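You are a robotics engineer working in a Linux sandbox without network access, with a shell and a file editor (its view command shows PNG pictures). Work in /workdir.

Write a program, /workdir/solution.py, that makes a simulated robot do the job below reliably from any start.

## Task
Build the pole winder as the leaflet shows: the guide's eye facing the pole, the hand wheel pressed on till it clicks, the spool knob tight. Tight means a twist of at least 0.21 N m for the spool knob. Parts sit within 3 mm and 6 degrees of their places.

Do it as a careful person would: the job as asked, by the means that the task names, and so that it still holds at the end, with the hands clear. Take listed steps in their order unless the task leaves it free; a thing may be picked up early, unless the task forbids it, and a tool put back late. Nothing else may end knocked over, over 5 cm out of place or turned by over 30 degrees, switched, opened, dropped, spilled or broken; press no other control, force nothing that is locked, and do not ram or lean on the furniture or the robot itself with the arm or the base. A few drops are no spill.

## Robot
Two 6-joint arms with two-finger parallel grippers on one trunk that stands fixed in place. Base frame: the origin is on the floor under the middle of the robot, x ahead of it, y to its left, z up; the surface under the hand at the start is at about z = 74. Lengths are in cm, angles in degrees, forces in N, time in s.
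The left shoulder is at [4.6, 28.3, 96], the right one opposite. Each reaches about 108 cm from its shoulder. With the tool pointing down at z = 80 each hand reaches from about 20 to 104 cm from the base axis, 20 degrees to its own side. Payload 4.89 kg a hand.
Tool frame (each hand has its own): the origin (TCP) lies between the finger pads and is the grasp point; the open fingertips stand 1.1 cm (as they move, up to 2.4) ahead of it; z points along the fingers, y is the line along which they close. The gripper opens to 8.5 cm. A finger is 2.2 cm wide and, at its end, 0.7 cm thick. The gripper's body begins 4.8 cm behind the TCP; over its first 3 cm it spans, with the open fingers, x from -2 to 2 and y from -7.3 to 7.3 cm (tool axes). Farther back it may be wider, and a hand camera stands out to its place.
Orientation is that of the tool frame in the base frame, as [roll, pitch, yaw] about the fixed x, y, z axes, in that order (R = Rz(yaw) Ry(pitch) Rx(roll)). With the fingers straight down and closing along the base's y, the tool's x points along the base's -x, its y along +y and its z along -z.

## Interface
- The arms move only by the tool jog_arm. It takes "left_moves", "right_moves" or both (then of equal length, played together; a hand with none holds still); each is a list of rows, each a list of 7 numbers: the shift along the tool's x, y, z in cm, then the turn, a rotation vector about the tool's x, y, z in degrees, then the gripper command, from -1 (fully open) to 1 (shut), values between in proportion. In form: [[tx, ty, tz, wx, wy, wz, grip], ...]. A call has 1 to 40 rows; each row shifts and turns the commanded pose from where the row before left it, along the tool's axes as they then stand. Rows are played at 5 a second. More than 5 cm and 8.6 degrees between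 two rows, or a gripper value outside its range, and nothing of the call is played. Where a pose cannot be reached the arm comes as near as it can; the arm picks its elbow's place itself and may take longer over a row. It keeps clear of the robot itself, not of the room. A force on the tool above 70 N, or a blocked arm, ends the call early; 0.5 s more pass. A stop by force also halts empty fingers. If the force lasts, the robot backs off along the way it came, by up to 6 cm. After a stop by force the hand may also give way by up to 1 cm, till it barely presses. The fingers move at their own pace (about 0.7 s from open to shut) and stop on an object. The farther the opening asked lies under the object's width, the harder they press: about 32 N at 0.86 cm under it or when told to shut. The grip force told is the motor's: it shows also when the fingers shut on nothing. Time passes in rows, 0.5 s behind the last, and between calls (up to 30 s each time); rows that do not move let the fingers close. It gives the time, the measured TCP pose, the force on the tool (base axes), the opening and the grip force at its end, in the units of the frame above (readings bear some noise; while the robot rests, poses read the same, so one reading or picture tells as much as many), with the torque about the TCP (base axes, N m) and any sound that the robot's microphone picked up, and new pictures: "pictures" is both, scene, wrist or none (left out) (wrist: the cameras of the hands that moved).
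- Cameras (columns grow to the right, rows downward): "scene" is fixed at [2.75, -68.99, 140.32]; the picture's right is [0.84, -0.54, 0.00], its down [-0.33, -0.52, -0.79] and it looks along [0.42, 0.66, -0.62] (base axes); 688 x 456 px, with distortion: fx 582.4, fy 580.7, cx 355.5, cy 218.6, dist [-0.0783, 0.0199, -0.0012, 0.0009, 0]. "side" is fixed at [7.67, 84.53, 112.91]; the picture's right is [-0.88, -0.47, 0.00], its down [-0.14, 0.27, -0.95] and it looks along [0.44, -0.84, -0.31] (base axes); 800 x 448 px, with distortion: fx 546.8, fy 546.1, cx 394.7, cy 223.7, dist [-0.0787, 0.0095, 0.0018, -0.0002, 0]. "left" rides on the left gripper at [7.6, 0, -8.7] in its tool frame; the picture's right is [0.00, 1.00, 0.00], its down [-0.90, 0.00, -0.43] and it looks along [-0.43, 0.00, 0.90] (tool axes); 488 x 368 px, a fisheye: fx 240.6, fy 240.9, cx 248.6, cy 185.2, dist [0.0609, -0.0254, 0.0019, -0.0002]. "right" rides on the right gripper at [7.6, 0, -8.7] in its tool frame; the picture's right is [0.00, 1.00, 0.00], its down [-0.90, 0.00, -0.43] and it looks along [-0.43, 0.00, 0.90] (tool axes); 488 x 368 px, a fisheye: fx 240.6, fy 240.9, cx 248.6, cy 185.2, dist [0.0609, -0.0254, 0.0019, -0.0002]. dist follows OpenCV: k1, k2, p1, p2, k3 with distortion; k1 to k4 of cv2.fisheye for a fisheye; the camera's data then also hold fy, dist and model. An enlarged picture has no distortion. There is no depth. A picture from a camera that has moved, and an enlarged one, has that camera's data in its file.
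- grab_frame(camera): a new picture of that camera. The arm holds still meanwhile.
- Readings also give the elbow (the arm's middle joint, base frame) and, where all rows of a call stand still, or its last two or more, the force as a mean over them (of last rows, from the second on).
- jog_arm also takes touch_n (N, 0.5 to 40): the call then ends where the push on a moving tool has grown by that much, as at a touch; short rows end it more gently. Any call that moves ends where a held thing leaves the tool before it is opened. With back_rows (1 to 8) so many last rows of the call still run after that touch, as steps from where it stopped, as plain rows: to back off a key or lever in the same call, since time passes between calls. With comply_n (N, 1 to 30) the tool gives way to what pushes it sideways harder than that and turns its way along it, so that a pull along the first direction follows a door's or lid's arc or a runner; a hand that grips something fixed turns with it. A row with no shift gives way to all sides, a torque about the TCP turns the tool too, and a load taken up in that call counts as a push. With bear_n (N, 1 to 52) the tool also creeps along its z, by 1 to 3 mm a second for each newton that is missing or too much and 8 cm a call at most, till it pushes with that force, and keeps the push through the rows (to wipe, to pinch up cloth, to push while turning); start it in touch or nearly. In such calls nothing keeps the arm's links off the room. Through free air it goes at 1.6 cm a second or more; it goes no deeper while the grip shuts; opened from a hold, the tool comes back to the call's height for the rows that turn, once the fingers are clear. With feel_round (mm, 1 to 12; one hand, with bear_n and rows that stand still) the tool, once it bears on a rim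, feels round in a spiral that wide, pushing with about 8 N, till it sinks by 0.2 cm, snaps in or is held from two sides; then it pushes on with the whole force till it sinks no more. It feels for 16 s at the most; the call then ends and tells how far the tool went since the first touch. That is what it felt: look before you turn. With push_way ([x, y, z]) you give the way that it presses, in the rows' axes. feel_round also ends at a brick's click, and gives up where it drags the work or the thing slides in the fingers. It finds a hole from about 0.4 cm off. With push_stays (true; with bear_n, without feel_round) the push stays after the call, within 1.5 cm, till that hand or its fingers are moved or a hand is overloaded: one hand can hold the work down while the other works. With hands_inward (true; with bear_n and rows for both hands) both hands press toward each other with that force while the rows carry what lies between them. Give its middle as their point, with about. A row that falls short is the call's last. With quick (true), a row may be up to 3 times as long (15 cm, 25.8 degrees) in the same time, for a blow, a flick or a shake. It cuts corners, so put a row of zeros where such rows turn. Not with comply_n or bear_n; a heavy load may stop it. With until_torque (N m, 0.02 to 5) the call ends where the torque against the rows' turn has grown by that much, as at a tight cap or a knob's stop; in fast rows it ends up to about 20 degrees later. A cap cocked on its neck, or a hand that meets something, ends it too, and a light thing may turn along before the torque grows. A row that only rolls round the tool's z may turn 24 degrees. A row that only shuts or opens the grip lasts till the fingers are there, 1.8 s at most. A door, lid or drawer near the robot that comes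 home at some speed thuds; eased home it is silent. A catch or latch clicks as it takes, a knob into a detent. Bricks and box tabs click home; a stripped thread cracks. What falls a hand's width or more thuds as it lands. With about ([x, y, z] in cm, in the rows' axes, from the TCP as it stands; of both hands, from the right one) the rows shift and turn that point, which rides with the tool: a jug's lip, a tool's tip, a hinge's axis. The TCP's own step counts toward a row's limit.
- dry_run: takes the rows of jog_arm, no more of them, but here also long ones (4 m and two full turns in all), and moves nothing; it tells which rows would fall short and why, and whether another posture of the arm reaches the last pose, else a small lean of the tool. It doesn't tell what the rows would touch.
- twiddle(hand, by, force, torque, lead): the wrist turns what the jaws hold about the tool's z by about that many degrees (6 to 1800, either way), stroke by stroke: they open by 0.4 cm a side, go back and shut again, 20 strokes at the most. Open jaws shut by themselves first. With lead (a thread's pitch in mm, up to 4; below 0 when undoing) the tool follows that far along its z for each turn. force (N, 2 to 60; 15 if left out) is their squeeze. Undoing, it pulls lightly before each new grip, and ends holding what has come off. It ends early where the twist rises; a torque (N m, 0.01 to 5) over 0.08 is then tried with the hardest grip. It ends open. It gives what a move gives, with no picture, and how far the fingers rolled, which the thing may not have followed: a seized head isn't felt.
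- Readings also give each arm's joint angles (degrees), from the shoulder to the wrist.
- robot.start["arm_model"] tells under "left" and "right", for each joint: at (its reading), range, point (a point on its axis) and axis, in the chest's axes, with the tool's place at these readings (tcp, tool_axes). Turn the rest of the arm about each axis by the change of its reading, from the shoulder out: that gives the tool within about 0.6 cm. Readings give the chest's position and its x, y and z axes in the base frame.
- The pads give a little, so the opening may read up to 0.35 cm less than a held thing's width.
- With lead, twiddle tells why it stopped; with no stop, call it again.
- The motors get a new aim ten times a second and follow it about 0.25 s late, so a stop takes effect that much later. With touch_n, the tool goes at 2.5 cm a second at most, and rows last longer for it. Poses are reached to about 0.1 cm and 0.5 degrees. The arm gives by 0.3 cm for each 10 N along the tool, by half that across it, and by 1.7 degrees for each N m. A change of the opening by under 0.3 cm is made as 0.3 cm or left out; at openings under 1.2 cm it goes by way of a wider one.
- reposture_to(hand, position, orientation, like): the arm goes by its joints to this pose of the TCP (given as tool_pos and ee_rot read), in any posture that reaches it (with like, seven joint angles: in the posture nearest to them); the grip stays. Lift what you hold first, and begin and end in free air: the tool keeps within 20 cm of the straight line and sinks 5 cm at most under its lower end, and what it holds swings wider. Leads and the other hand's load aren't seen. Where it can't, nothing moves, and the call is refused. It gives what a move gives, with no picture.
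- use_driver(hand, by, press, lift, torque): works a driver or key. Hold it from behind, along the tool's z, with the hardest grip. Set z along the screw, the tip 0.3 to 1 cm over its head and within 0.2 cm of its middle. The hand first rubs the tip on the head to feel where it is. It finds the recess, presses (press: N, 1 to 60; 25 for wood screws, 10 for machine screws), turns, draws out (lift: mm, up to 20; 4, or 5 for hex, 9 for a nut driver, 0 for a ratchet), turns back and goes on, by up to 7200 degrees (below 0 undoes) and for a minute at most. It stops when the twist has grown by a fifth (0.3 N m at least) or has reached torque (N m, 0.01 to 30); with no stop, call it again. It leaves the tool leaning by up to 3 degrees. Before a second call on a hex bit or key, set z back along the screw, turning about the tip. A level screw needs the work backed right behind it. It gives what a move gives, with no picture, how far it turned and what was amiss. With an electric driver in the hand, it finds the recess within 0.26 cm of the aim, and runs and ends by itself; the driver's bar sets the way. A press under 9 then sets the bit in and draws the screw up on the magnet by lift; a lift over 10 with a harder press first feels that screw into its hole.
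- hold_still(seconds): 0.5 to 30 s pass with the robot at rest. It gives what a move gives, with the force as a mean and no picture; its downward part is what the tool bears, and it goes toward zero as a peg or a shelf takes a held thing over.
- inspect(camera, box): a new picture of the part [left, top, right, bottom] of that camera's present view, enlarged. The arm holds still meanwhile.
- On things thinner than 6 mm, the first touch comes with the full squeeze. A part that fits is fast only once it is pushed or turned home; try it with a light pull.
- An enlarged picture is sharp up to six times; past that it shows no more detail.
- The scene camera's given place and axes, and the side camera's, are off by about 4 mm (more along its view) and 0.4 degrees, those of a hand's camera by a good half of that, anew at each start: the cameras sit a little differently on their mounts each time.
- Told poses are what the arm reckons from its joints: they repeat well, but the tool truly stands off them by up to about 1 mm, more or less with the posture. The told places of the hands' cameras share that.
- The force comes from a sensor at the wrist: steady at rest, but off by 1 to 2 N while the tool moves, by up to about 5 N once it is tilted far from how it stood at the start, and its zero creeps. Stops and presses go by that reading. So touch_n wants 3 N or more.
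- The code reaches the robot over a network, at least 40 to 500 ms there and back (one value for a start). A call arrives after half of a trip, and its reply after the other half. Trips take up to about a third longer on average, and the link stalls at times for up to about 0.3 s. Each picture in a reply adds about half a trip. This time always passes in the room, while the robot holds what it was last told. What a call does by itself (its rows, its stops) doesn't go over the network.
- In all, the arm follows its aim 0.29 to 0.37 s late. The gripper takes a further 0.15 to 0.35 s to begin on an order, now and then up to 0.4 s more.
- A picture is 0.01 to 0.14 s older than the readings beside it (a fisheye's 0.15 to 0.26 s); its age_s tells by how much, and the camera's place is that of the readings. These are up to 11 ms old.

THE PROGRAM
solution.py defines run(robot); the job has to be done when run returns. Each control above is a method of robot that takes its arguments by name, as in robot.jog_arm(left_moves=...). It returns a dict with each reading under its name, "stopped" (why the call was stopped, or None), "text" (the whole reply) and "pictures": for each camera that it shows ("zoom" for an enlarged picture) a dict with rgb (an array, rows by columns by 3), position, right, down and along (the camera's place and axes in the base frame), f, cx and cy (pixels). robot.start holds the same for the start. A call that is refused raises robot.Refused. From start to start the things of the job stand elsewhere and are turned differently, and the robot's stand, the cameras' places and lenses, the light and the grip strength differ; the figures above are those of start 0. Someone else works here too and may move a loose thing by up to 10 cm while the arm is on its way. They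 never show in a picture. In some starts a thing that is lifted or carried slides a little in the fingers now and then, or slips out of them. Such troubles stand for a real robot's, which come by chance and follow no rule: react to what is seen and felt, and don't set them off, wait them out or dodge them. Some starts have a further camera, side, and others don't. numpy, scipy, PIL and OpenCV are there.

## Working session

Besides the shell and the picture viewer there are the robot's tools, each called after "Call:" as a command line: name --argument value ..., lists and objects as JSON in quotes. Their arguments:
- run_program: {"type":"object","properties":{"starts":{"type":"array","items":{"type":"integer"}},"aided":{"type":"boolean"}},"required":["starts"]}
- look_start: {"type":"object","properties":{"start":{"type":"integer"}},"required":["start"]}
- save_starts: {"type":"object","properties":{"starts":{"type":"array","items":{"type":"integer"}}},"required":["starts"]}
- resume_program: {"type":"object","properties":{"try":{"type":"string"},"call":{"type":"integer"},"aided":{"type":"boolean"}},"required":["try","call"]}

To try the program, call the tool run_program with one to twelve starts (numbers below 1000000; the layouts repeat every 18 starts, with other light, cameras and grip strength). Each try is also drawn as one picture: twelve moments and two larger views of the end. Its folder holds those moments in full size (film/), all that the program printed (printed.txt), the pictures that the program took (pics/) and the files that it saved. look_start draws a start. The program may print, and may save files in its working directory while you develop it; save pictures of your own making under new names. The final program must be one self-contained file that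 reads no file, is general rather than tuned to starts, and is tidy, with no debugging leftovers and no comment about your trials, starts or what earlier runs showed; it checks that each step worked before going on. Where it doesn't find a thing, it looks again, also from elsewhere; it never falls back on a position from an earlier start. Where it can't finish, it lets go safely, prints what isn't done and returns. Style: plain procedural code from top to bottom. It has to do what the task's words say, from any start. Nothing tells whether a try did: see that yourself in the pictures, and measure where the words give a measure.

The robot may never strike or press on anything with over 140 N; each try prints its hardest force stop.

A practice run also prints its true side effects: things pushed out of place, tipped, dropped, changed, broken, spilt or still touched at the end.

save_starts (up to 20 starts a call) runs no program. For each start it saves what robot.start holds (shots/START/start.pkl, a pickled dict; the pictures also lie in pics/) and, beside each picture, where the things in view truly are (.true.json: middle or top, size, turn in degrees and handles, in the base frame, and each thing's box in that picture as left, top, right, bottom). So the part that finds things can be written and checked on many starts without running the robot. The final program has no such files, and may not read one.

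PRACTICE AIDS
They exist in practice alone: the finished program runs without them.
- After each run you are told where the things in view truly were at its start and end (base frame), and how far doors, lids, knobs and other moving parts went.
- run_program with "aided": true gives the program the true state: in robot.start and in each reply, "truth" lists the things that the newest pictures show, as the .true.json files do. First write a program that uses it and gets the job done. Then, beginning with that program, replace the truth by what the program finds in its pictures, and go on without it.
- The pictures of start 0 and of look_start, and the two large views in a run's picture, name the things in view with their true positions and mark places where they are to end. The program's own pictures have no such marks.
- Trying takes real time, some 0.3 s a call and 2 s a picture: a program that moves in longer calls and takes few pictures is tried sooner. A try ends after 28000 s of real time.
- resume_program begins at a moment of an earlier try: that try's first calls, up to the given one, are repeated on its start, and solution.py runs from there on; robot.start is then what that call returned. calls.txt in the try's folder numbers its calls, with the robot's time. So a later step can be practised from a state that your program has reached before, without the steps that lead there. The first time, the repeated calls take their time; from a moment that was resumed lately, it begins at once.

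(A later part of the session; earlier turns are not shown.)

```bash
cd /workdir && cat src/a_head.py src/d_arm.py src/e_move.py
```

```text
"""Builds the pole winder of the leaflet with two arms and their hand cameras.

Every part is known by its shape. Its pose (a 4x4 matrix in the base frame, cm) is found by fitting
the edges of that shape to pictures: where it lies, how it sits in the fingers and where it ended up.
"""
from itertools import islice, product

import cv2
import numpy as np
from scipy.spatial.transform import Rotation

HANDS = ("left", "right")
X, Y, Z = np.eye(3)


# ---------------------------------------------------------------- poses

def pose(xyz=(0, 0, 0), turn=(0, 0, 0)):
    """The pose with this origin and this rotation vector (degrees)."""
    T = np.eye(4)
    T[:3, :3] = cv2.Rodrigues(np.radians(np.asarray(turn, float)))[0]
    T[:3, 3] = xyz
    return T


def inverse(T):
    back = np.eye(4)
    back[:3, :3] = T[:3, :3].T
    back[:3, 3] = -T[:3, 3] @ T[:3, :3]
    return back


def apply(T, points):
    return np.asarray(points, float) @ T[:3, :3].T + T[:3, 3]


def shifted(T, by):
    """The pose moved along the base axes."""
    return pose(by) @ T


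def turn_of(T):
    return Rotation.from_matrix(T[:3, :3]).as_rotvec(degrees=True)


def unit(v):
    return np.asarray(v, float) / max(np.linalg.norm(v), 1e-9)


def angle(a, b):
    return np.degrees(np.arccos(np.clip(unit(a) @ unit(b), -1, 1)))


def gap(A, B):
    """Distance and angle between two poses."""
    return np.linalg.norm(A[:3, 3] - B[:3, 3]), np.linalg.norm(turn_of(inverse(A) @ B))


# ---------------------------------------------------------------- the arms' geometry

SHOULDER = np.array([6.0, 42.0, 96.0])
UPPER_ARM, FOREARM, WRIST_ASIDE, WRIST_LINK, TOOL_LENGTH = 42.5, 39.2, 13.35, 10.0, 24.2
JOINT_LOW = np.array([-100, -85, 8, -60, 22, -168])
JOINT_HIGH = np.array([110, 105, 158, 265, 158, 168])
WIDE_OPEN = 8.5
CAMERA = pose((7.6, 0, -8.7), -25.5 * Y) @ pose(turn=90 * Z)    # in the tool frame


def side_of(hand):
    return 1 if hand == "left" else -1


def joints_for(hand, tools):
    """Joint angles for a stack of tool poses, elbow up; nan where the arm is too short."""
    side = side_of(hand)
    way = tools[:, :3, 2]
    wrist = tools[:, :3, 3] - TOOL_LENGTH * way - SHOULDER * [1, side, 1]
    with np.errstate(invalid="ignore", divide="ignore"):
        heading = np.arctan2(wrist[:, 1], wrist[:, 0]) + side * np.arcsin(WRIST_ASIDE / np.hypot(*wrist[:, :2].T))
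        ahead = np.column_stack([np.cos(heading), np.sin(heading), 0 * heading])
        aside = np.cross(Z, ahead)
        link = np.cross(way, aside)
        link /= np.linalg.norm(link, axis=1, keepdims=True)
        out, up = ((wrist - WRIST_LINK * link) * ahead).sum(1), (wrist - WRIST_LINK * link)[:, 2]
        elbow = np.arccos((out ** 2 + up ** 2 - UPPER_ARM ** 2 - FOREARM ** 2) / (2 * UPPER_ARM * FOREARM))
        lift = np.arctan2(out, up) - np.arctan2(FOREARM * np.sin(elbow), UPPER_ARM + FOREARM * np.cos(elbow))
        pitch = np.arctan2(link[:, 2], (link * ahead).sum(1))
        swing = np.arccos(np.clip(-side * (way * aside).sum(1), -1, 1))
        roll = np.arctan2(-side * (tools[:, :3, 1] * link).sum(1), -(tools[:, :3, 0] * link).sum(1))
    return np.degrees(np.column_stack([-side * heading, lift, elbow, lift + elbow + pitch, swing, roll]))


def arm_at(hand, joints):
    """For a stack of joint angles: the tool poses, and balls (x, y, z, radius) that cover the arm's links."""
    side = side_of(hand)
    heading, lift, elbow, bend, swing, roll = np.radians(joints).T[:, :, None]
    ahead = np.cos(heading) * X - side * np.sin(heading) * Y
    inward = -side * np.cross(Z, ahead)
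    shoulder = SHOULDER * [1, side, 1] + 0 * ahead
    knee = shoulder + UPPER_ARM * (np.sin(lift) * ahead + np.cos(lift) * Z)
    cuff = knee + FOREARM * (np.sin(lift + elbow) * ahead + np.cos(lift + elbow) * Z)
    link = np.cos(bend - lift - elbow) * ahead + np.sin(bend - lift - elbow) * Z
    wrist = cuff + WRIST_ASIDE * inward + WRIST_LINK * link
    way = np.cos(swing) * inward + side * np.sin(swing) * np.cross(link, inward)
    x = -np.cos(roll) * link + side * np.sin(roll) * np.cross(way, link)
    tools = np.tile(np.eye(4), (len(joints), 1, 1))
    tools[:, :3] = np.stack([x, np.cross(way, x), way, wrist + TOOL_LENGTH * way], axis=2)
    links = [(shoulder + 13.8 * inward, knee + 13.8 * inward, 6.5, 6), (knee, cuff, 5.5, 7),
             (cuff + 7 * inward, cuff + WRIST_ASIDE * inward, 5.5, 2), (wrist - 2 * way, wrist + 8 * way, 5, 3)]
    balls = [np.column_stack([a + share * (b - a), np.full(len(a), radius)])
             for a, b, radius, count in links for share in np.linspace(0, 1, count)]
    return tools, np.stack(balls, axis=1)


def joint_room(joints):
    """Degrees to the nearest end of a joint's range; below zero out of reach."""
    return np.nan_to_num(np.minimum(joints - JOINT_LOW, JOINT_HIGH - joints).min(1), nan=-99)


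def fingertip(width):
    """How far the fingertips stand ahead of the tool's origin at this opening."""
    return np.sqrt(5.75 ** 2 - (width / 2 - 0.565) ** 2) - 3.3


def finger_solids(width):
    tip, inner = fingertip(width), width / 2
    return np.array([solid for s in SIDES for solid in (
        box(BLACK, 1.15, (s * (inner + 0.02), s * (inner + 0.8)), (tip - 3.8, tip + 0.05)),
        box(BLACK, 1.0, (s * (inner + 0.5), s * (inner + 1.7)), (tip - 3.8, tip - 1.6)),
        box(BLACK, 2.0, (s * (inner + 0.1), s * (inner + 3.3)), (-9, tip - 3.8)))] + [box(BLACK, 3, 4, (-14, -6))])


def hand_balls(width):
    """Balls (x, y, z, radius; tool frame) that cover the gripper and its camera."""
    tip, inner = fingertip(width), width / 2
    balls = [(0, 0, -10, 4), (0, 0, -13.5, 4.3), (8.3, 0, -10.2, 2.6), (5.5, 0, -12, 2), (0, 0, -7, 2.1)]
    for s in SIDES:
        balls += [(x, s * (inner + 0.37), tip - back, 0.37) for x in (-0.78, 0, 0.78) for back in (0.32, 1.1, 2.2, 3.3)]
        for x in (-0.7, 0.7):
            balls += [(x, s * (inner + 1), tip - 2.8, 0.7), (x, s * (inner + 1.9), tip - 5, 1.3),
                      (x, s * (inner / 2 + 3.6), -7.5, 1.6), (x, s * (inner / 2 + 1.6), -5.8, 1.3)]
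    return np.array(balls, float)


# ---------------------------------------------------------------- talking to the robot

link = {}       # "robot": the robot itself
reading = {}    # its newest readings
order = {}      # hand -> the gripper command in force
tare = {}       # hand -> the force that it read before it touched anything
sounds = []     # what the microphone has picked up


def call(control, **arguments):
    reply = getattr(link["robot"], control)(**arguments)
    reading.update(reply)
    sounds.extend(reply.get("heard", "").replace(",", " ").split())
    return reply


def tool(hand):
    T = pose(reading[hand + "_tool_pos"])
    T[:3, :3] = Rotation.from_euler("xyz", reading[hand + "_ee_rot"], degrees=True).as_matrix()
    return T


def opening(hand):
    return reading[hand + "_width"]


def between(A, B, share):
    """The pose this share of the way from A to B."""
    T = A @ pose(turn=share * turn_of(inverse(A) @ B))
    T[:3, 3] = A[:3, 3] + share * (B[:3, 3] - A[:3, 3])
    return T


def rows_through(hand, poses, step):
    """Rows that lead the tool from the first pose along the others at about step (cm a row), easing in and out."""
    legs = [gap(a, b) for a, b in zip(poses, poses[1:])]
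    marks = np.cumsum([0] + [max(far / step, turn / min(8, 4 * step), 1e-6) for far, turn in legs])
    count = int(np.ceil(marks[-1]))
    paces = np.array([0.3, 0.7] + [1.0] * (count - 2) + [0.7, 0.3] if count > 2 and step > 1 else [1.0] * count)
    rows, last = [], poses[0]
    for mark in np.cumsum(paces) / paces.sum() * marks[-1]:
        k = min(np.searchsorted(marks, mark), len(poses) - 1)
        here = between(poses[k - 1], poses[k], (mark - marks[k - 1]) / (marks[k] - marks[k - 1]))
        change = inverse(last) @ here
        rows.append([float(v) for v in (*change[:3, 3], *turn_of(change), order[hand])])
        last = here
    return rows


def still(hand, count):
    return [[0.0] * 6 + [order[hand]]] * count


def play(hand, rows, **options):
    """Plays the rows; False if they were stopped."""
    return not any(call("jog_arm", **{hand + "_moves": rows[first:first + 40]}, **options)["stopped"]
                   for first in range(0, len(rows), 40))


def move(hand, poses, step=2.0, **options):
    """Leads the tool along the poses and lets it come to rest; False if it was stopped or fell short."""
    rows = rows_through(hand, [tool(hand), *poses], step) + still(hand, 3)
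    return play(hand, rows, **options) and gap(tool(hand), poses[-1])[0] < 0.6


def order_opening(hand, width):
    order[hand] = float(np.clip(1 - 2 * width / WIDE_OPEN, -1, 1))


def set_opening(hand, width):
    order_opening(hand, width)
    play(hand, still(hand, 4))
```

```bash
cd /workdir && cat src/f_world.py src/g_plan.py
```

```text
# ---------------------------------------------------------------- what is known of the table

things = {}     # name -> pose, of everything that has been found and is not in a hand
fitted = []     # the names of the parts that are home
fastened = []   # the names of the parts that have clicked or come tight
held = {}       # hand -> the "name" of what it holds, its "width" and its "seat", which is its pose in the tool frame
last_seen = {}  # name -> where a part was when it got out of sight
mount = {}      # hand -> how its camera truly stands off the told place
level = {"board": 74 + BOARD_THICK}

STANDING = (1, 1, 0.01, 0.05, 0.05, 10)
ROLLING = (1, 1, 0.2, 0.3, 0.3, 10)
ANY_WAY = (1, 1, 0.5, 10, 10, 10)


def kind_of(name):
    return name.split()[0]


def shape_named(name):
    return SHAPES[kind_of(name)]


def middle_of(name):
    return apply(things[name], shape_named(name)["middle"])


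def others_than(*names):
    return [(shape_named(name)["solids"], T) for name, T in things.items() if name not in (*names, "board")]


def overlaps(shape, T, others):
    """Whether the shape at this pose would be inside one of the others."""
    inner = apply(T, 0.8 * shape["skin"][:, :3] + 0.2 * shape["middle"])
    return any((distance(apply(inverse(P), inner), solids) < 0.05).mean() > 0.15 for solids, P in others)


def is_over(name, T, point, margin=0.0):
    """Whether a point is over the base or the board, which lies at T."""
    return np.all(np.abs((point - T[:3, 3]) @ T[:3, :2]) < SHAPES[name]["size"][:2] / 2 + margin)


def floor_at(point):
    if is_over("base", things["base"], point):
        return level["board"] + BASE_TOP
    return level["board"] - (0 if is_over("board", things["board"], point) else BOARD_THICK)


def coverage(shape, T, pics):
    """The share of the shape that lies in the free view of the pictures."""
    return np.any([unblocked(pic, apply(T, shape["edges"][:, :3]), ()) for pic in pics], axis=0).mean()


def lyings(kind, fallen):
    """The poses, but for shifts and turns on the level, in which a kind of thing may lie, with their spreads."""
    shape, board, table = SHAPES[kind], level["board"], level["board"] - BOARD_THICK
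    if kind == "pole":
        return [(resting(shape, ON_BACK, board + up), ROLLING) for up in ((0.45, -0.2) if fallen else (0.45,))]
    if fallen:
        floors = (board, table, board + BASE_TOP)
        return [(resting(shape, turn, floor), ANY_WAY) for turn in shape["usual"] + shape["fallen"] for floor in floors]
    return [(resting(shape, turn, board), STANDING) if turn == FLAT else (resting(shape, turn, table), ANY_WAY)
            for turn in shape["usual"]]


def may_lie(name, T, fallen):
    """Whether a thing may be found so. As laid out, all is on the board, and askew only on the board's edge;
    a fallen part rests on something before the leaflet."""
    if "board" not in things:
        return name == "base" or is_over("board", T, middle_of("base"), -4)
    board, points = things["board"], apply(T, shape_named(name)["edges"][::5, :3])
    middle = points.mean(0)
    if fallen:
        rests = name == "pole" or abs(points[:, 2].min() - floor_at(middle)) < 1.2
        return rests and apply(inverse(board), middle)[1] < 19
    is_level = np.abs(T[2, :3]).max() > 0.99
    return is_over("board", board, middle, 3) and (is_level or not is_over("board", board, middle, -2.5))


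def candidates(name, pics, middle, radius, fallen=False):
    """(quality, pose) of the places within radius of middle where the pictures may show this thing, the best first."""
    shape, others = shape_named(name), others_than(name)
    found = []
    for lying, spread in lyings(kind_of(name), fallen) if pics else ():
        rough = (T for T in scan(shape, lying, pics, middle, radius) if may_lie(name, T, fallen))
        rough = islice(rough, 100 if fallen else 300)
        rough = islice((T for T in rough if colour_share(shape, T, pics) > 0.3 and not overlaps(shape, T, others)), 50)
        for T in sorted(rough, key=lambda T: -quality(shape, T, pics, others, 0.2))[:2 if fallen else 5]:
            for turn in {"base": (FLAT, 180 * Z), "pole": (FLAT, OVER)}.get(name, (FLAT,)):
                fine = fit(shape, T @ pose(turn=turn), pics, spread, COARSE, others)
                found.append((quality(shape, fine, pics, others) * min(1.25 * coverage(shape, fine, pics), 1), fine))
    return sorted(found, key=lambda candidate: -candidate[0])


def note(name, T):
    """Notes a thing's pose; what is fitted to the base goes along with it."""
    if name == "base" and name in things:
        for part in fitted:
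            things[part] = T @ inverse(things[name]) @ things[part]
    things[name] = T


def calibrate(pics):
    """Fits the cameras' mounts and the base's pose to pictures of the base from several sides."""
    shape, first = SHAPES["base"], things["base"]
    spread = np.array([0.3, 0.3, 0.4, 0.3, 0.3, 0.3] * 2 + [1, 1, 0.15, 3])
    change = np.zeros(16)

    def unpack(x):
        x = x * spread
        return {hand: pose(*x[6 * k:6 * k + 6].reshape(2, 3)) for k, hand in enumerate(HANDS)}, \
            first @ pose(x[12:15], x[15] * Z)

    def residual(x):
        mounts, T = unpack(x)
        return np.concatenate([x] + [0.2 * misfit(m, T, m["pic"]["told"] @ mounts[m["pic"]["hand"]]) for m in matches])

    for reach in (0.6, 0.5, 0.4, 0.3, 0.3, 0.2, 0.2, 0.15, 0.1, 0.1, 0.1, 0.08, 0.08):
        matches = matches_in(pics, shape, things["base"], reach)
        change = least_squares(residual, change, 1)
        mounts, things["base"] = unpack(change)
        mount.update(mounts)
        for pic in pics:
            pic["T"] = pic["told"] @ mount[pic["hand"]]
    level["board"] = things["base"][2, 3]
    return quality(shape, things["base"], pics)


# ---------------------------------------------------------------- keeping clear of things

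TOUCHING = 100.0


def other_hand(hand):
    return HANDS[1 - HANDS.index(hand)]


def balls_at(hand, joints, carried):
    """For a stack of joint angles: balls that cover the arm and these balls that ride with the tool."""
    tools, arm = arm_at(hand, joints)
    riding = np.tile(carried, (len(tools), 1, 1))
    riding[..., :3] = carried[:, :3] @ tools[:, :3, :3].transpose(0, 2, 1) + tools[:, None, :3, 3]
    return np.concatenate([arm, riding], axis=1)


def carried_by(hand):
    """Balls in the tool frame that cover the gripper as it is now and what it holds."""
    balls = hand_balls(opening(hand))
    if hand in held:
        shape = shape_named(held[hand]["name"])
        points = apply(held[hand]["seat"], np.vstack([shape["skin"][::2, :3], shape["edges"][::4, :3]]))
        balls = np.vstack([balls, np.column_stack([points, np.zeros(len(points))])])
    return balls


def arm_solids(hand):
    balls = balls_at(hand, joints_for(hand, tool(hand)[None]), hand_balls(opening(hand)))[0]
    return np.array([rod(BLACK, r, (z - r, z + r), x, y) for x, y, z, r in balls if r > 1.2])


def side_wall(hand):
    """How far out to its side an arm may go: a little past the board's end, for furniture may stand beyond."""
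    side, board = side_of(hand), things.get("board", pose(turn=-90 * Z))
    shoulder = apply(inverse(board), SHOULDER * [1, side, 1])
    limit = max(SHAPES["board"]["size"][0] / 2 + 19, 17 - side * shoulder[0])
    return np.array([box(SLATE, (-side * limit, -side * 300), 300, 300)]), board


def obstacles(hand, *skipped):
    """What this arm must not touch, as (solids, pose). The leaflet leans somewhere behind the board."""
    table = level["board"] - BOARD_THICK
    room = [box(SLATE, 300, 300, (0, table)), box(BLACK, (-20, 19), 62, (0, 82)), box(BLACK, (-20, 11), 12, (0, 170))]
    fixed = [(np.array([solid]), np.eye(4)) for solid in room]
    fixed += [side_wall(hand), (arm_solids(other_hand(hand)), np.eye(4))]
    if "board" not in things:
        return fixed + [(np.array([box(SLATE, (35, 300), 300, (0, table + 27))]), np.eye(4))]
    board = things["board"]
    leaflet = np.array([box(WHITE, 38, (0, 30), (-12, 0))]), board @ pose((0, 16, -BOARD_THICK), 62 * X)
    wall = np.array([box(WHITE, 300, (40, 300), (0, 300))]), board
    return fixed + [leaflet, wall, (SHAPES["board"]["solids"], board), *others_than(*skipped)]


def crowding(balls, about, berth=0.3):
    """For a stack of sets of balls: a cost that grows as they come near the obstacles about them."""
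    flat = balls.reshape(-1, 4)
    wanted = berth + 0.5 * flat[:, 3]
    cost = np.zeros(len(balls))
    for solids, T in about:
        local = apply(inverse(T), flat[:, :3])
        low, high = (solids[:, :3] - solids[:, 3:6]).min(0), (solids[:, :3] + solids[:, 3:6]).max(0)
        near = np.maximum(low - local, local - high).max(1) < flat[:, 3] + wanted
        room, each = distance(local[near], solids) - flat[near, 3], np.zeros(len(flat))
        each[near] = np.maximum(1 - room / wanted[near], 0) ** 2 + TOUCHING * (room < 0.05 + 0.12 * flat[near, 3])
        cost += each.reshape(balls.shape[:2]).max(1)
    return cost


def pose_costs(hand, tools, carried, about, berth=0.3):
    """For a stack of tool poses: how awkward each is for the arm; infinite if out of reach or touching something."""
    joints = joints_for(hand, tools)
    room = joint_room(joints)
    cost = np.where(room > 0, np.maximum(1 - room / 20, 0) ** 2, np.inf)
    if (room > 0).any():
        cost[room > 0] += crowding(balls_at(hand, joints[room > 0], carried), about, berth)
    return np.where(cost < TOUCHING, cost, np.inf)


def has_room(hand, tools, width, *skipped):
    """Whether the hand, opened so far, would touch nothing in any of these poses."""
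    tight = hand_balls(width) * [1, 1, 1, 0.85]
    return np.isfinite(pose_costs(hand, np.array(tools), tight, obstacles(hand, *skipped))).all()


def route(hand, goal):
    """Tool poses that lead to the goal, by even turns of the joints and as high as need be; None if none do."""
    tools = np.array([tool(hand), goal])
    ends = joints_for(hand, tools)
    if np.isnan(ends).any() or joint_room(ends)[1] < 0:
        return None
    about = obstacles(hand)
    out = np.linalg.norm(tools[:, :2, 3] - SHOULDER[:2] * [1, side_of(hand)], axis=1)
    routes = []
    for height in level["board"] + np.array([16, 21, 27, 34, 42, 0]):
        raised = ends - np.degrees(np.maximum(height - tools[:, 2, 3], 0) / out)[:, None] * [0, 1, 0, 1, 0, 0]
        stops = [ends[0], *raised, ends[1]]
        joints = np.vstack([np.linspace(a, b, int(np.abs((b - a) / [1, 1, 1, 2, 2, 4]).max() / 1.2) + 2)[1:]
                            for a, b in zip(stops, stops[1:])])
        cost = crowding(balls_at(hand, joints, carried_by(hand)), about, 2.5)
        if np.all(cost[np.argmax(cost < TOUCHING):] < TOUCHING) and not (routes and height == level["board"]):
            routes.append((cost.sum() + 0.06 * len(joints), len(routes), joints))
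    return arm_at(hand, min(routes)[2])[0] if routes else None


# ---------------------------------------------------------------- choosing how to take and bring a part

# The lines along which the fingers may close on a part, the best first: a point, a direction and the width there.
GRIP_LINES = {
    "upright": [((0, 0, 8.0), Y, 5.6), ((0, 0, 6.8), X, 2.2)],
    "pan": [((x, 0, 1.5), Y, 5.6) for x in (0, 4, -4)],
    "bearing": [((0, 0, 1.0), X, 2.94)],
    "pole": [((0, 0, z), Y, 5.0) for z in (0.2, -3)],
    "keeper": [((0, 0, 0.8), Y, 5.6), ((0, 0, 0.8), X, 2.2)],
    "wheel": [((0, 0, 2.25), Y, 5.56)],
    "pad": [((0, 0, 0.75), Y, 4.0)],
    "spool": [((0, 0, 4.4), Y, 4.4)],
    "knob": [((0, 0, 1.15), Y, 3.14)],
    "guide": [((0, 0, 6.2), Y, 1.6)],
}
SLACK = 1.2         # how much wider than a part the fingers open
HOVER = 9.0         # from how far back the hand looks at a part that it is about to take
STAND_OFF = 1.5     # how far a held part waits before its seat while it is looked at
RETREAT = 5.0       # how far the hand draws back from a part that it has let go


def grips_of(kind):
    """The ways to hold a part: tool poses in its own frame, with the width and a cost for each."""
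    shape = SHAPES[kind]
    if "grips" not in shape:
        grips = []
        for rank, (point, across, width) in enumerate(GRIP_LINES[kind]):
            for y, swing, depth in product((across, -across), range(0, 360, 15), (0.25, 0.55, 1.0, 1.6)):
                z = apply(pose(turn=swing * across), -Z if across @ Z == 0 else X)
                T = pose(point + (depth - fingertip(width)) * z)
                T[:3, :3] = np.column_stack([np.cross(y, z), y, z])
                if crowding(hand_balls(width + 0.4)[None], [(shape["solids"], inverse(T))])[0] < TOUCHING:
                    grips.append((T, width, 0.7 * rank + 0.5 / depth))
        shape["grips"] = [np.array(column) for column in zip(*grips)]
    return shape["grips"]


def likenesses(kind):
    """The turns that leave a part as it was."""
    shape = SHAPES[kind]
    turns = [pose(turn=yaw * Z) for yaw in range(0, 360, shape["spin"] or 15)]
    if kind in ("keeper", "pad", "spool"):
        turns += [T @ pose(2 * shape["middle"], OVER) for T in turns]
    return np.array(turns)


def access(hand, name, T, way=Z, lift=6.0, retreat=HOVER):
    """For each grip on a part at T: the least cost, and the likeness that gives it.

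    The open hand must be free to come and go by retreat along its fingers, the shut one by lift along way.
    """
    about = obstacles(hand, name)
    grips, widths, _ = grips_of(kind_of(name))
    turns = likenesses(kind_of(name))
    tools = (T @ turns)[:, None] @ grips
    tilt = np.degrees(np.arccos(np.clip(-tools[..., 2, 2], -1, 1)))
    across = np.maximum(-side_of(hand) * (tools[..., 1, 3] - 20 * tools[..., 1, 2]), 0)
    cost = np.where(tilt < 66, (tilt / 35) ** 2 + (across / 40) ** 2, np.inf)
    for width in set(widths):
        for back, out in ((0, 0), (2, 0), (4, 0), (retreat, 0), (0, 0.01), (0, lift / 2), (0, lift)):
            able = np.isfinite(cost) & (widths == width)
            fingers = hand_balls(width + (0.1 if out else SLACK))
            cost[able] += pose_costs(hand, shifted(tools[able] @ pose(-back * Z), out * way), fingers, about) / 2
    able = np.isfinite(cost)
    if able.any():
        sight = np.linspace((7.6, 0, -8.7, 0), (0, 0, 5, 0), 12)
        joints = joints_for(hand, shifted(tools[able], lift * way))
        cost[able] += crowding(balls_at(hand, joints, sight)[:, -12:], about).clip(max=1)
    return cost.min(0), turns[cost.argmin(0)]


def best_carry(kind, takes, puts, straight=False):
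    """The best hand and grip that suit both ends of a carry, given each hand's access there; None if none do."""
    grips, widths, costs = grips_of(kind)
    costs = np.where(straight & (grips[:, 2, 2] > -0.99), np.inf, costs)
    totals = {hand: costs + takes[hand][0] + puts[hand][0] for hand in puts}
    hand = min(totals, key=lambda hand: totals[hand].min())
    k = totals[hand].argmin()
    if np.isinf(totals[hand][k]):
        return None
    return dict(hand=hand, width=widths[k], cost=totals[hand][k], grip=grips[k], take=takes[hand][1][k],
                put=puts[hand][1][k])


def spare_places(name, near):
    """Poses in which a part could stand on a free spot of the board, the likeliest to serve first."""
    shape = shape_named(name)
    spots = apply(things["board"], [(x, y, 1) for x in range(-38, 39, 2) for y in range(-11, 12, 2)])
    room = np.min([distance(apply(inverse(T), spots), solids) for solids, T in others_than(name)], axis=0)
    merit = np.minimum(room - shape["size"][:2].min() / 2, 5) - 0.08 * np.linalg.norm(spots - near, axis=1)
    for _ in range(6):
        spot = spots[merit.argmax()]
        merit[np.linalg.norm(spots - spot, axis=1) < 7] = -np.inf
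        for turn in shape["usual"][:1] + shape["fallen"]:
            for yaw in (0, 90, 45, 135)[:1 if shape["spin"] == 0 and turn in (FLAT, OVER) else 4]:
                T = pose((*spot[:2], 0), yaw * Z) @ resting(shape, turn, level["board"])
                skin_balls = np.column_stack([apply(T, shape["skin"][:, :3]), np.full(len(shape["skin"]), 0.6)])
                if crowding(skin_balls[None], others_than(name))[0] < TOUCHING:
                    yield T


def plan_carry(name, goal, way, depth, hands):
    """How to bring a part to its goal or, where no grip suits both ends, to a "spare" place from which one does."""
    kind, straight = kind_of(name), name == "knob"
    takes = {hand: access(hand, name, things[name]) for hand in HANDS}
    puts = {hand: access(hand, name, goal, way, depth + STAND_OFF, RETREAT) for hand in hands}
    direct = best_carry(kind, takes, puts, straight)
    if direct or not all(any(np.isfinite(cost).any() for cost, _ in ends.values()) for ends in (takes, puts)):
        return direct
    plans = []
    for spare in islice(spare_places(name, (goal[:3, 3] + middle_of(name)) / 2), 40):
        there = {hand: access(hand, name, spare) for hand in HANDS}
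        first, second = best_carry(kind, takes, there), best_carry(kind, there, puts, straight)
        if first and second:
            plans.append(dict(first, spare=spare, cost=first["cost"] + second["cost"]))
        if len(plans) == 4:
            break
    return min(plans, key=lambda plan: plan["cost"], default=None)
```

```bash
cd /workdir && cat src/h_look.py src/j_job.py
```

```text
# ---------------------------------------------------------------- moving about and looking

def travel(hand, goal):
    """Brings the tool to the goal round everything known; False if it didn't get there."""
    poses = route(hand, goal)
    return poses is not None and move(hand, list(poses), 4.5)


def park(hand):
    """Takes a hand up and out to its side."""
    spots = [(34, side_of(hand) * y, 112) for y in (50, 46, 42, 38, 34, 30)]
    goals = np.array([pose(spot, 180 * Y) for spot in spots])
    costs = pose_costs(hand, goals, carried_by(hand), obstacles(hand)) + 0.5 * np.arange(len(goals))
    goal = goals[np.argmin(costs)]
    if gap(tool(hand), goal)[0] > 5 and not travel(hand, goal) and tool(hand)[2, 3] < 108:
        move(hand, [shifted(tool(hand), 8 * Z)], touch_n=15)
        travel(hand, goal)


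def camera_pose(pic):
    u, _, v = np.linalg.svd(np.column_stack([pic["right"], pic["down"], pic["along"]]))
    T = pose(pic["position"])
    T[:3, :3] = u @ v
    return T


def picture(hand, points):
    """An enlarged picture, from where the hand's camera is, that takes in these points."""
    lens = link["robot"].start["pictures"][hand]
    v = apply(inverse(tool(hand) @ CAMERA), points)
    aside = np.linalg.norm(v[:, :2], axis=1, keepdims=True) + 1e-9
    off = np.arctan2(aside, v[:, 2:])
    pixels = [lens["cx"], lens["cy"]] + lens["f"] * off * (1 + lens["dist"][0] * off ** 2) * v[:, :2] / aside
    size = np.array(lens["rgb"].shape[1::-1]) - 1
    low, high = np.clip([pixels.min(0), pixels.max(0)], 0, size)
    half = np.clip((high - low).max() / 2 + 5, 42, 140)
    middle = np.clip((low + high) / 2, half, size - half)
    pic = call("inspect", camera=hand, box=[int(p) for p in (*(middle - half), *(middle + half))])["pictures"]["zoom"]
    pic.update(hand=hand, told=camera_pose(pic), fingers=[(finger_solids(opening(h)), tool(h)) for h in HANDS])
    pic["T"] = pic["told"] @ mount[hand]
    return pic


def around(point, radius):
    """Points of a level ring about the point."""
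    return point + radius * ring(0.2, 0)[:, :3] / 0.2


def points_of(name, T, margin=0.0):
    """Points that span a thing at this pose, with a margin."""
    shape = shape_named(name)
    points = apply(T, shape["skin"][::1 + len(shape["skin"]) // 40, :3])
    corners = apply(T, shape["middle"] + (shape["size"] / 2 + margin) * list(product(SIDES, repeat=3)))
    return np.vstack([points, corners]) if margin else points


def take_view(hand, points, far, earlier=(), subject=()):
    """Aims the hand's camera at the points from far off, from a new side that shows the subject; False if it can't.
    Without a subject the hand stays higher than any loose part."""
    middle = (points.min(0) + points.max(0)) / 2
    screens = [(finger_solids(opening(other_hand(hand))), tool(other_hand(hand))), *others_than()]
    tools, costs = [], []
    for tilt, azimuth in [(0, 0), *product((18, 36, 52), range(0, 360, 30))]:
        view = pose(middle, azimuth * Z) @ pose(turn=(180 - tilt) * Y) @ pose(-far * Z)
        unseen = np.any([hidden(apply(inverse(T), subject), apply(inverse(T), view[:3, 3]), solids)
                         for solids, T in screens], axis=0).mean() if len(subject) else 0
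        alike = [np.exp(-(angle(pic["T"][:3, 3] - middle, -view[:3, 2]) / 40) ** 2) for pic in earlier]
        for roll in range(0, 360, 45):
            tools.append(view @ pose(turn=roll * Z) @ pose(turn=8 * Y) @ pose(-CAMERA[:3, 3]))
            costs.append(4 * unseen + 3 * sum(alike) + (tilt / 60) ** 2 + gap(tool(hand), tools[-1])[1] / 300)
    unknown = [] if len(subject) else [(np.array([box(SLATE, (25, 300), 300, (0, level["board"] + 12))]), np.eye(4))]
    costs = costs + pose_costs(hand, np.array(tools), carried_by(hand), obstacles(hand) + unknown, 3.0)
    return any(travel(hand, tools[k]) for k in np.argsort(costs)[:8] if np.isfinite(costs[k]))


def look(hand, points, far, earlier=()):
    """Pictures (one or none) of the points from a new side."""
    return [picture(hand, points)] if take_view(hand, points, far, earlier) else []


def look_over(spot, radius, far, earlier=()):
    """Pictures (one or none) of the table about a spot, by the nearer hand that is free."""
    for hand in sorted(set(HANDS) - set(held), key=lambda hand: -side_of(hand) * spot[1]):
        if other_hand(hand) not in held:
            park(other_hand(hand))
        pics = look(hand, around(spot, radius), far, earlier)
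        if pics:
            return pics
    return []


def two_looks(spot, radius, far):
    first = look_over(spot, radius, far)
    return first + look_over(spot, radius, far, first)


def detect(name, pics, middle, radius, fallen=False):
    """Notes where the pictures show a thing, after a closer look if they aren't clear; False if they don't show it."""
    shape, checked = shape_named(name), []
    for match, T in candidates(name, pics, middle, radius, fallen):
        spot = apply(T, shape["middle"])
        if FAINT < match < CLEAR and len(checked) < 3 and all(np.linalg.norm(spot - other) > 3 for other in checked):
            checked.append(spot)
            match, T = [*candidates(name, two_looks(spot, shape["size"].max() / 2 + 3, 32), spot, 3, fallen), (0, T)][0]
            match += 0.1
        if match >= CLEAR:
            note(name, T)
            return True
    return False


def board_spots():
    return apply(things["board"], [(x, 0, 2) for x in (-32, -11, 11, 32)])


def find_board(pics):
    """Looks about the base for the board, adding to the pictures; False if it doesn't show."""
    for x, y in ((28, 0), (-28, 0), (36, 12), (-36, 12), (36, -12), (-36, -12)):
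        pics += look_over(apply(things["base"], (x, y, 0)), 23, 50)
        found = candidates("board", pics, middle_of("base"), 40) if x < 0 else []
        if found and found[0][0] > CLEAR:
            break
    if not found or found[0][0] < FAINT:
        return False
    board = found[0][1]
    things["board"] = board if board[:2, 1] @ board[:2, 3] > 0 else board @ pose(turn=180 * Z)
    return True


def find_base_and_board():
    """Looks about for the base and the board and calibrates both hand cameras on the base; gives the pictures."""
    pics = []
    for spot in ((56, 14), (56, -14), (86, 14), (86, -14), (45, 42), (45, -42), (85, 45), (85, -45)):
        pics += look_over(np.array([*spot, level["board"]]), 23, 50)
        if detect("base", pics, (65, 0), np.array([50, 65])):
            break
    if "base" not in things or not find_board(pics):
        return None
    close = []
    for hand in HANDS:
        park(other_hand(hand))
        own = []
        for _ in range(4):
            own += look(hand, around(apply(things["base"], BASE_TOP * Z), 14.5), 36, own)
        close += own
    calibrate(close)
    for pic in pics:
        pic["T"] = pic["told"] @ mount[pic["hand"]]
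    things["board"][2, 3] = level["board"]
    things["board"] = fit(SHAPES["board"], things["board"], pics, STANDING, COARSE)
    return pics + close


def survey():
    """Finds the base, the board and the loose parts; False without base and board."""
    pics = find_base_and_board()
    if pics is None:
        return False
    wanted = ("pole", "upright 1", "upright 2", "spool", "wheel", "keeper 1", "keeper 2", "pan", "bearing 1",
              "bearing 2", "pad", "knob", "guide")
    views = [[] for _ in board_spots()]
    for _ in range(3):
        for spot, earlier in zip(board_spots(), views):
            earlier += look_over(spot, 19, 40, earlier)
        for name in wanted:
            if name not in things:
                detect(name, pics + sum(views, []), middle_of("board"), 52)
            if name == "pole" and name in things and "rest" not in things:
                x, y, _ = things["pole"][:3, 2]
                things["rest"] = pose((*things["pole"][:2, 3], level["board"]), np.degrees(np.arctan2(y, x)) * Z)
        if all(name in things for name in wanted):
            break
    return True


def tell_pole_ends():
    """Looks closely at both ends of the pole, and notes it with its collar at the end that shows one."""
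    both, collar = [things["pole"], things["pole"] @ pose(turn=OVER)], SHAPES["collar"]
    pics = [pic for T in both for pic in look_over(apply(T, COLLAR * Z), 7, 28)]
    fits = [fit(SHAPES["pole"], T, pics, ROLLING, COARSE, others_than("pole")) for T in both]
    things["pole"] = max(fits, key=lambda T: quality(collar, T, pics, others_than()))


def search(name, near):
    """Looks for a part that is not where it was: near that place, then all over the board."""
    things.pop(name, None)
    pics = two_looks(near, 16, 36)
    if detect(name, pics, near, 20) or detect(name, pics, near, 20, fallen=True):
        return True
    for y in (0, 9, -9):
        for spot in sorted(board_spots() + y * things["board"][:3, 1], key=lambda spot: np.linalg.norm(spot - near)):
            pics += look_over(spot, 21, 44, pics[-1:] if y else ())
        if detect(name, pics, middle_of("board"), 58) or detect(name, pics, middle_of("board"), 58, fallen=True):
            return True
    return False


# ---------------------------------------------------------------- the job

STEPS = ("upright 1", "upright 2", "pan", "bearing 1", "bearing 2", "pole", "keeper 1", "keeper 2",
         "wheel", "pad", "spool", "knob", "guide")


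def place_of(name):
    """A part's place in the winder."""
    kind, number = kind_of(name), name[-1]
    if kind == "pole":
        first, second = (apply(inverse(things["base"]) @ things[f"bearing {k}"], SHAFT_SEAT * Z) for k in (1, 2))
        return dict(support="base", pose=pose((first + second) / 2, 90 * np.cross(Z, unit(second - first))), depth=3.0)
    support, at, mouth = {
        "upright": ("base", (UPRIGHT_AT if number == "2" else -UPRIGHT_AT, POLE_LINE, SOCKET_FLOOR), BASE_TOP),
        "pan": ("base", (0, POLE_LINE, BASE_TOP), 3.2),
        "bearing": (f"upright {number}", (0, 0, NOTCH), PRONG_TOP),
        "keeper": (f"upright {number}", (0, 0, PRONG_TOP), 10.78),
        "wheel": ("pole", (0, 0, COLLAR), SHAFT_END),
        "pad": ("base", (*POST_AT, BASE_TOP), POST_TOP),
        "spool": ("base", (*POST_AT, 3.55), POST_TOP),
        "knob": ("base", (*POST_AT, 9.04), POST_TOP),
        "guide": ("base", (*GUIDE_AT, SOCKET_FLOOR), BASE_TOP)}[kind]
    return dict(support=support, pose=pose(at), depth=mouth - at[2])


def find_again(name):
    """Looks for a part afresh: in its place, if it was last seen there, or else wherever it lies."""
    place = place_of(name)
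    near = last_seen.get(name, middle_of("base"))
    if np.linalg.norm((near - aim(place)[:3, 3])[:2]) < 4:
        pics = two_looks(aim(place)[:3, 3], max(shape_named(name)["size"].max() / 2, 6), 30)
        pics += look_over(middle_of("base"), 17, 36)
        if sight_placed(name, place, pics):
            return True
    return search(name, near)


def bring(name, good_match):
    """Takes a part and puts it into its place or, on the way there, onto a spare one; False if there is no way."""
    if name == "pole":
        tell_pole_ends()
    for hand in HANDS:
        park(hand)
    place = place_of(name)
    goal, way = aim(place, LET_FALL.get(name, 0)), way_out(place)
    hands = HANDS if name != "wheel" else ["left" if np.cross(goal[:3, 3], way)[2] > 0 else "right"]
    plan = plan_carry(name, goal, way, place["depth"], hands)
    if plan and take(name, plan, good_match):
        place = on_board_at(plan["spare"]) if "spare" in plan else place
        put(plan["hand"], dict(place, pose=place["pose"] @ plan["put"]))
        if plan["hand"] in held:
            put_aside(plan["hand"])
    return plan is not None and not held


def state_of(name):
    """Whether a part is "home", "part way" in, "loose" or, if it isn't noted, "unseen"."""
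    if name not in things:
        return "unseen"
    place = place_of(name)
    things[name] = nearest_likeness(name, things[name], aim(place))
    out, beside, turn = offset(name, place)
    if np.hypot(out, beside) < (0.8 if name in fastened else 0.3) and turn < 5:
        return "home"
    return "part way" if -1 < out < place["depth"] and beside < 0.6 else "loose"


def fit_part(name):
    """Brings one part to its place in the winder, in several goes if need be; False if it can't."""
    for go in range(8):
        if state_of(name) in ("unseen", "part way") and not find_again(name):
            return False
        if state_of(name) == "home":
            fitted.append(name)
            return True
        stuck = name in ("wheel", "knob") and state_of(name) == "part way"
        if stuck or go == 7 or not bring(name, CONVINCING if go else CLEAR):
            return False


def build():
    for name in STEPS:
        if not fit_part(name):
            break
    for hand in HANDS:
        park(hand)


def run(robot):
    link["robot"] = robot
    reading.update(robot.start)
    for hand in HANDS:
        order[hand], mount[hand] = -1.0, np.eye(4)
        move(hand, [shifted(tool(hand), max(110 - tool(hand)[2, 3], 0) * Z)], 4.0)
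    if survey():
        build()
    missing = [name for name in STEPS if name not in fitted]
    print("Not done: " + ", ".join(missing) if missing else "The pole winder is built.")
```

```bash
cd /workdir && cat src/i_hands.py
```

```text
# ---------------------------------------------------------------- taking parts

def nearest_likeness(name, T, to):
    return min(T @ likenesses(kind_of(name)), key=lambda like: gap(like, to)[1])


def last_look(hand, name):
    """Notes a part's pose more exactly from where the hand is; gives the quality of the match."""
    shape, was = shape_named(name), things[name]
    pics = [picture(hand, points_of(name, was, 1.0))]
    lies_level = np.abs(was[2, :3]).max() > 0.998
    spread = ROLLING if name == "pole" else STANDING if lies_level else (0.3, 0.3, 0.1, 4, 4, 10)
    starts = [was, *islice(scan(shape, shifted(was, middle_of(name) * [-1, -1, 0]), pics, middle_of(name), 1.5), 2)]
    T, match = best_fit(shape, starts, pics, spread, others_than(name))
    things[name] = nearest_likeness(name, T, was)
    return match


def holds(hand, width):
    return -0.85 < opening(hand) - width < 0.35 and reading[hand + "_gripper_force"] > 1.5


def let_go(hand, width):
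    """Opens the fingers a little and draws the hand back along them."""
    held.pop(hand, None)
    set_opening(hand, width + SLACK)
    move(hand, [tool(hand) @ pose(-RETREAT * Z)], 1.5)


def close_on(hand, grasp, width, soft=False):
    """Leads the open hand in along its fingers and shuts it; False, and back out, if it doesn't hold that width."""
    if move(hand, [grasp @ pose(-4 * Z)], 2.0, touch_n=10) and move(hand, [grasp], 0.4, touch_n=7):
        set_opening(hand, width - 0.5 if soft else 0)
        if holds(hand, width):
            return True
    let_go(hand, width)
    return False


def take(name, plan, good_match):
    """Picks a part up as planned; False if it isn't where it was noted or doesn't come into the fingers."""
    hand, width, grip = plan["hand"], plan["width"], plan["take"] @ plan["grip"]
    near = middle_of(name)
    order_opening(hand, width + SLACK)
    if not travel(hand, things[name] @ grip @ pose(-HOVER * Z)):
        return False
    if last_look(hand, name) < good_match:
        search(name, near)
        return False
    grasp = things[name] @ grip
    if not has_room(hand, [grasp], width + SLACK, name) or not close_on(hand, grasp, width, soft=name == "pad"):
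        return False
    held[hand] = dict(name=name, width=width, seat=inverse(plan["grip"]))
    del things[name]
    move(hand, [shifted(grasp, 1.0 * Z), shifted(grasp, 6.0 * Z)], 1.5)
    return True


def steady(hand, name):
    """Holds a fitted part fast with this hand."""
    cost, turns = access(hand, name, things[name], lift=0, retreat=RETREAT)
    grips, widths, costs = grips_of(kind_of(name))
    k = np.argmin(cost + costs)
    grasp = things[name] @ turns[k] @ grips[k]
    order_opening(hand, widths[k] + SLACK)
    return np.isfinite(cost[k]) and travel(hand, grasp @ pose(-RETREAT * Z)) and close_on(hand, grasp, widths[k])


def in_hand(hand):
    return tool(hand) @ held[hand]["seat"]


def has_lost(hand):
    """Whether the held part has left the fingers; if so, the hand draws back and the spot is noted."""
    if holds(hand, held[hand]["width"]):
        return False
    last_seen[held[hand]["name"]] = np.array([*in_hand(hand)[:2, 3], level["board"]])
    let_go(hand, held[hand]["width"])
    return True


# ---------------------------------------------------------------- seeing parts at their places
# A place is a dict: the "support" that takes the part, the part's "pose" in the support's frame, and the "depth"
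# by which it slides in, against the support's z, to get there.

IN_FINGERS = (0.5, 0.1, 0.5, 0.07, 8, 0.07)


def aim(place, out=0.0):
    """The pose of a part that stands out so far from its place."""
    return things[place["support"]] @ pose(out * Z) @ place["pose"]


def way_out(place):
    return things[place["support"]][:3, 2]


def refit(name, pics, spread, screens=(), starts=()):
    """Brings a thing's pose up to date; False if the pictures don't show it near where it was."""
    T, match = best_fit(shape_named(name), [things[name], *starts], pics, spread, [*others_than(name), *screens])
    if match > CONVINCING:
        note(name, T)
    return match > CONVINCING


def pictures_of(points, hands):
    """Pictures of the points from where these hands are, and last a wide one of the base."""
    return [picture(hand, points) for hand in hands] + [picture(hands[-1], points_of("base", things["base"]))]


def sight_support(support, pics, screens):
    """Brings the poses of the base and of a support up to date, and shifts each picture's camera so that it sees
    the support just there; False if the base doesn't show."""
    if support == "board":
        return True
    base = things["base"]
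    moved = scan(SHAPES["base"], pose(base[2, 3] * Z), pics[-1:], base[:3, 3], 11)
    starts = [min(T, T @ pose(turn=180 * Z), key=lambda T: gap(T, base)[1]) for T in islice(moved, 2)]
    if not refit("base", pics, STANDING, screens, starts):
        return False
    if support != "base":
        play_ends = [things[support] @ pose(s * 0.4 * Z) for s in SIDES if support == "pole"]
        refit(support, pics, (0.15, 0.15, 0.01, 0.02, 0.02, 0.02), screens, play_ends)
    for pic in pics:
        seen = fit(shape_named(support), things[support], [pic], (0.1,) * 3 + (0.01,) * 3, FINE,
                   [*others_than(support), *screens])
        pic["T"] = things[support] @ inverse(seen) @ pic["T"]
    return True


def sight_held(hand, pics):
    """Brings the held part's seat in the fingers up to date: it may have slid or turned there."""
    shape, others, seat = shape_named(held[hand]["name"]), others_than(), held[hand]["seat"]
    half = shape["size"].max() / 2
    slips = [pose(x * X) for x in np.arange(-half, half, 0.5)] + [pose(z * Z) for z in np.arange(-1, 3, 0.5)]
    slips += [pose(-down * tool(hand)[2, :3] * [1, 0, 1]) for down in np.arange(0.5, 3, 0.5)]
    slips += [pose(1.5 * Z, turn * Y) @ pose(-1.5 * Z) for turn in range(-48, 49, 8)]
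    starts = sorted(tool(hand) @ np.array(slips) @ seat, key=lambda T: -quality(shape, T, pics, others, 0.25))
    seen, _ = best_fit(shape, [in_hand(hand), *starts[:4]], pics, IN_FINGERS, others, tool(hand))
    held[hand]["seat"] = inverse(tool(hand)) @ seen


def sight_placed(name, place, pics):
    """Notes a part that stands at its place or part way out of it; False if the pictures don't show it there."""
    sight_support(place["support"], pics, [(shape_named(name)["solids"], aim(place))])
    things[name] = aim(place)
    if refit(name, pics, (0.3, 0.3, 0.3, 3, 3, 3), (), [aim(place, out) for out in np.arange(0.7, place["depth"], 0.7)]):
        return True
    del things[name]
    return False


def offset(name, place):
    """How far a part stands out of its place, how far beside it, and by how many degrees it is turned."""
    T, goal = things[name], aim(place)
    x, y, z = (T - goal)[:3, 3] @ things[place["support"]][:3, :3]
    return z, np.hypot(x, y), gap(T, goal)[1] if shape_named(name)["spin"] else angle(T[:3, 2], goal[:3, 2])


# ---------------------------------------------------------------- putting parts in

KNOB_TWIST = 0.21       # N m, the least that counts as tight
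THREAD_PITCH = 1.25     # mm
THREAD_LENGTH = 0.65    # cm, by which the knob is screwed down
LET_FALL = {"pad": 2.0}     # how far over its place a part is let go, for the hand to stay clear of the pole


def load(hand):
    """The force on the tool that comes of its touching something."""
    return np.array(reading[hand + "_wrist_force"]) - tare[hand]


def unload(hand, way):
    """Draws back along way until the tool hardly presses."""
    for _ in range(3):
        if load(hand) @ way > 4:
            move(hand, [shifted(tool(hand), 0.035 * (load(hand) @ way - 1) * way)], 0.15)


def slide_in(hand, goal, way, depth):
    """Leads the held part in against way; False if it won't go home. Where it binds, the hand gives way to the side;
    where it bears on the rim, the hand feels round for the fit."""
    def at(out):
        return shifted(goal, out * way) @ inverse(held[hand]["seat"])

    def left_to_go():
        return (in_hand(hand) - goal)[:3, 3] @ way

    def is_over_with():
        return left_to_go() < 0.15 or not holds(hand, held[hand]["width"])

    move(hand, [at(depth + STAND_OFF / 2), at(depth + 0.35)], 0.6, touch_n=10)
    for _ in range(4):
        out = left_to_go()
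        stops = [tool(hand), at(max(out - 0.8, 0.3)), at(0.3), at(-0.3)] if out > 0.3 else [tool(hand), at(-0.3)]
        rows = [row for a, b, step in zip(stops, stops[1:], (0.12, 0.4, 0.12)) for row in rows_through(hand, [a, b], step)]
        play(hand, rows + still(hand, 2), touch_n=8)
        out = left_to_go()
        for _ in range(8):
            if is_over_with() or load(hand) @ way > 12 or left_to_go() < out - 0.5:
                break
            aside = load(hand) - (load(hand) @ way) * way
            move(hand, [shifted(tool(hand), 0.02 * aside * (np.linalg.norm(aside) > 1.5) - 0.15 * way)], 0.1)
        if is_over_with():
            break
        if left_to_go() > out - 0.2:
            if left_to_go() < 0.45:
                break
            unload(hand, way)
            play(hand, still(hand, 5), bear_n=12, feel_round=3, push_way=[float(v) for v in -way @ tool(hand)[:3, :3]])
            if left_to_go() > out - 0.2:
                break
        goal = shifted(in_hand(hand), -left_to_go() * way)
    is_home = left_to_go() < 0.45
    unload(hand, way)
    return is_home


def press(hand, way):
    """Pushes against way, a little harder each time, till something clicks; False if nothing does."""
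    for _ in range(10):
        if "snap" not in sounds and load(hand) @ way < 35:
            play(hand, rows_through(hand, [tool(hand), shifted(tool(hand), -0.25 * way)], 0.1) + still(hand, 2))
    unload(hand, way)
    return "snap" in sounds


def press_wheel_on(hand, goal, way, depth):
    """Slides the wheel onto the pole, which the other hand holds, and presses it home: as it is held or, if it
    slides in the fingers, with their tips. False if it doesn't click."""
    helper = other_hand(hand)
    if not steady(helper, "pole"):
        return False
    width = opening(helper)
    sounds.clear()
    if slide_in(hand, goal, way, depth) and not press(hand, way):
        let_go(hand, held[hand]["width"])
        set_opening(hand, 0)
        tip = min(apply(tool(hand), [(s * 1.1, 0, fingertip(0.5)) for s in SIDES]), key=lambda point: point @ way)
        on_face = shifted(tool(hand), apply(goal, SHAPES["wheel"]["size"] * Z) - tip)
        move(hand, [shifted(on_face, 1.2 * way)], 0.5, touch_n=8)
        move(hand, [shifted(on_face, -0.5 * way)], 0.15, touch_n=5)
        press(hand, way)
    let_go(helper, width)
    return "snap" in sounds


def screw_knob_on(hand, goal, way, depth):
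    """Sets the knob on its post and turns it down till it is tight; False, with the knob held, if it won't go."""
    if not slide_in(hand, shifted(goal, THREAD_LENGTH * way), way, depth - THREAD_LENGTH):
        return False
    rolled = 0
    for by, margin in ((1800, 1.55), (900, 1.55), (360, 1.25)):
        reply = call("twiddle", hand=hand, by=by, torque=margin * KNOB_TWIST, lead=THREAD_PITCH)
        rolled += reply["fingers rolled"]
        if reply["stopped"]:
            break
    if "twist" in (reply["stopped"] or "") and (in_hand(hand) - goal)[:3, 3] @ way < 0.25:
        return True
    call("twiddle", hand=hand, by=-min(rolled + 120, 1800), lead=-THREAD_PITCH)
    set_opening(hand, 0)
    return False


def insert(hand, place):
    """Puts the held part into its place in the way that its kind asks for; False if it won't go home."""
    name, depth = held[hand]["name"], place["depth"]
    tare[hand] = np.array(reading[hand + "_wrist_force"])
    if place["support"] == "board":
        for out, step in ((0.8, 0.5), (-0.3, 0.12)):
            move(hand, [aim(place, out) @ inverse(held[hand]["seat"])], step, touch_n=5)
        return True
    if name not in ("wheel", "knob"):
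        over = LET_FALL.get(name, 0)
        return slide_in(hand, aim(place, over), way_out(place), depth - over)
    if (press_wheel_on if name == "wheel" else screw_knob_on)(hand, aim(place), way_out(place), depth):
        fastened.append(name)
    return name in fastened


def can_set_at(hand, place):
    """Whether the hand, as it holds the part now, can set it at this place and open there."""
    over = 0 if place["support"] == "board" else LET_FALL.get(held[hand]["name"], 0)
    tools = [aim(place, out) @ inverse(held[hand]["seat"]) for out in (over + 0.1, place["depth"] + STAND_OFF)]
    return has_room(hand, tools, held[hand]["width"] + 0.8)


def go_before(hand, place):
    """Brings the held part to where it waits before its place; False if it doesn't get there."""
    goal = aim(place, place["depth"] + STAND_OFF) @ inverse(held[hand]["seat"])
    along, aside = np.split((goal - tool(hand))[:3, 3] @ things[place["support"]][:3, [2, 0, 1]], [1])
    if np.linalg.norm(aside) < 1.5 and along > -1 and gap(tool(hand), goal)[1] < 15:
        return move(hand, [goal], 0.5, touch_n=15)
    return travel(hand, goal)


def put(hand, place):
    """Carries the held part to its place, puts it in and lets go; False if it is still held, was lost or isn't seen."""
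    name, width, helper = held[hand]["name"], held[hand]["width"], other_hand(hand)
    views = []
    for _ in range(5):
        arrived = go_before(hand, place)
        if has_lost(hand):
            return False
        if not arrived:
            park(helper)
            continue
        meant = aim(place)
        site = np.vstack([points_of(name, meant, 1.5), points_of(name, in_hand(hand), 1.0)])
        hands = [hand]
        if take_view(helper, site, 30, [dict(T=tool(hand) @ CAMERA), *views], points_of(name, in_hand(hand))):
            hands.append(helper)
        pics = pictures_of(site, hands)
        views.append(pics[-1])
        if not sight_support(place["support"], pics, [(shape_named(name)["solids"], in_hand(hand))]):
            continue
        sight_held(hand, pics)
        if gap(aim(place), meant)[0] > 1.5:
            continue
        if not can_set_at(hand, place):
            park(helper)
            hands = [hand]
        if has_lost(hand) or not can_set_at(hand, place):
            return False
        if insert(hand, place) or hand not in held or not holds(hand, width):
            let_go(hand, width)
            last_seen[name] = aim(place)[:3, 3]
            return sight_placed(name, place, pictures_of(points_of(name, aim(place), 2.0), hands))
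    go_before(hand, place)
    return False


def on_board_at(T):
    return dict(support="board", pose=inverse(things["board"]) @ T, depth=1.0)


def put_aside(hand):
    """Sets the held part down on a free spot of the board."""
    name = held[hand]["name"]
    park(other_hand(hand))
    places = (on_board_at(T @ turn) for T in spare_places(name, tool(hand)[:3, 3]) for turn in likenesses(kind_of(name)))
    for place in islice(filter(lambda place: can_set_at(hand, place), places), 5):
        put(hand, place)
        if hand not in held:
            return
```

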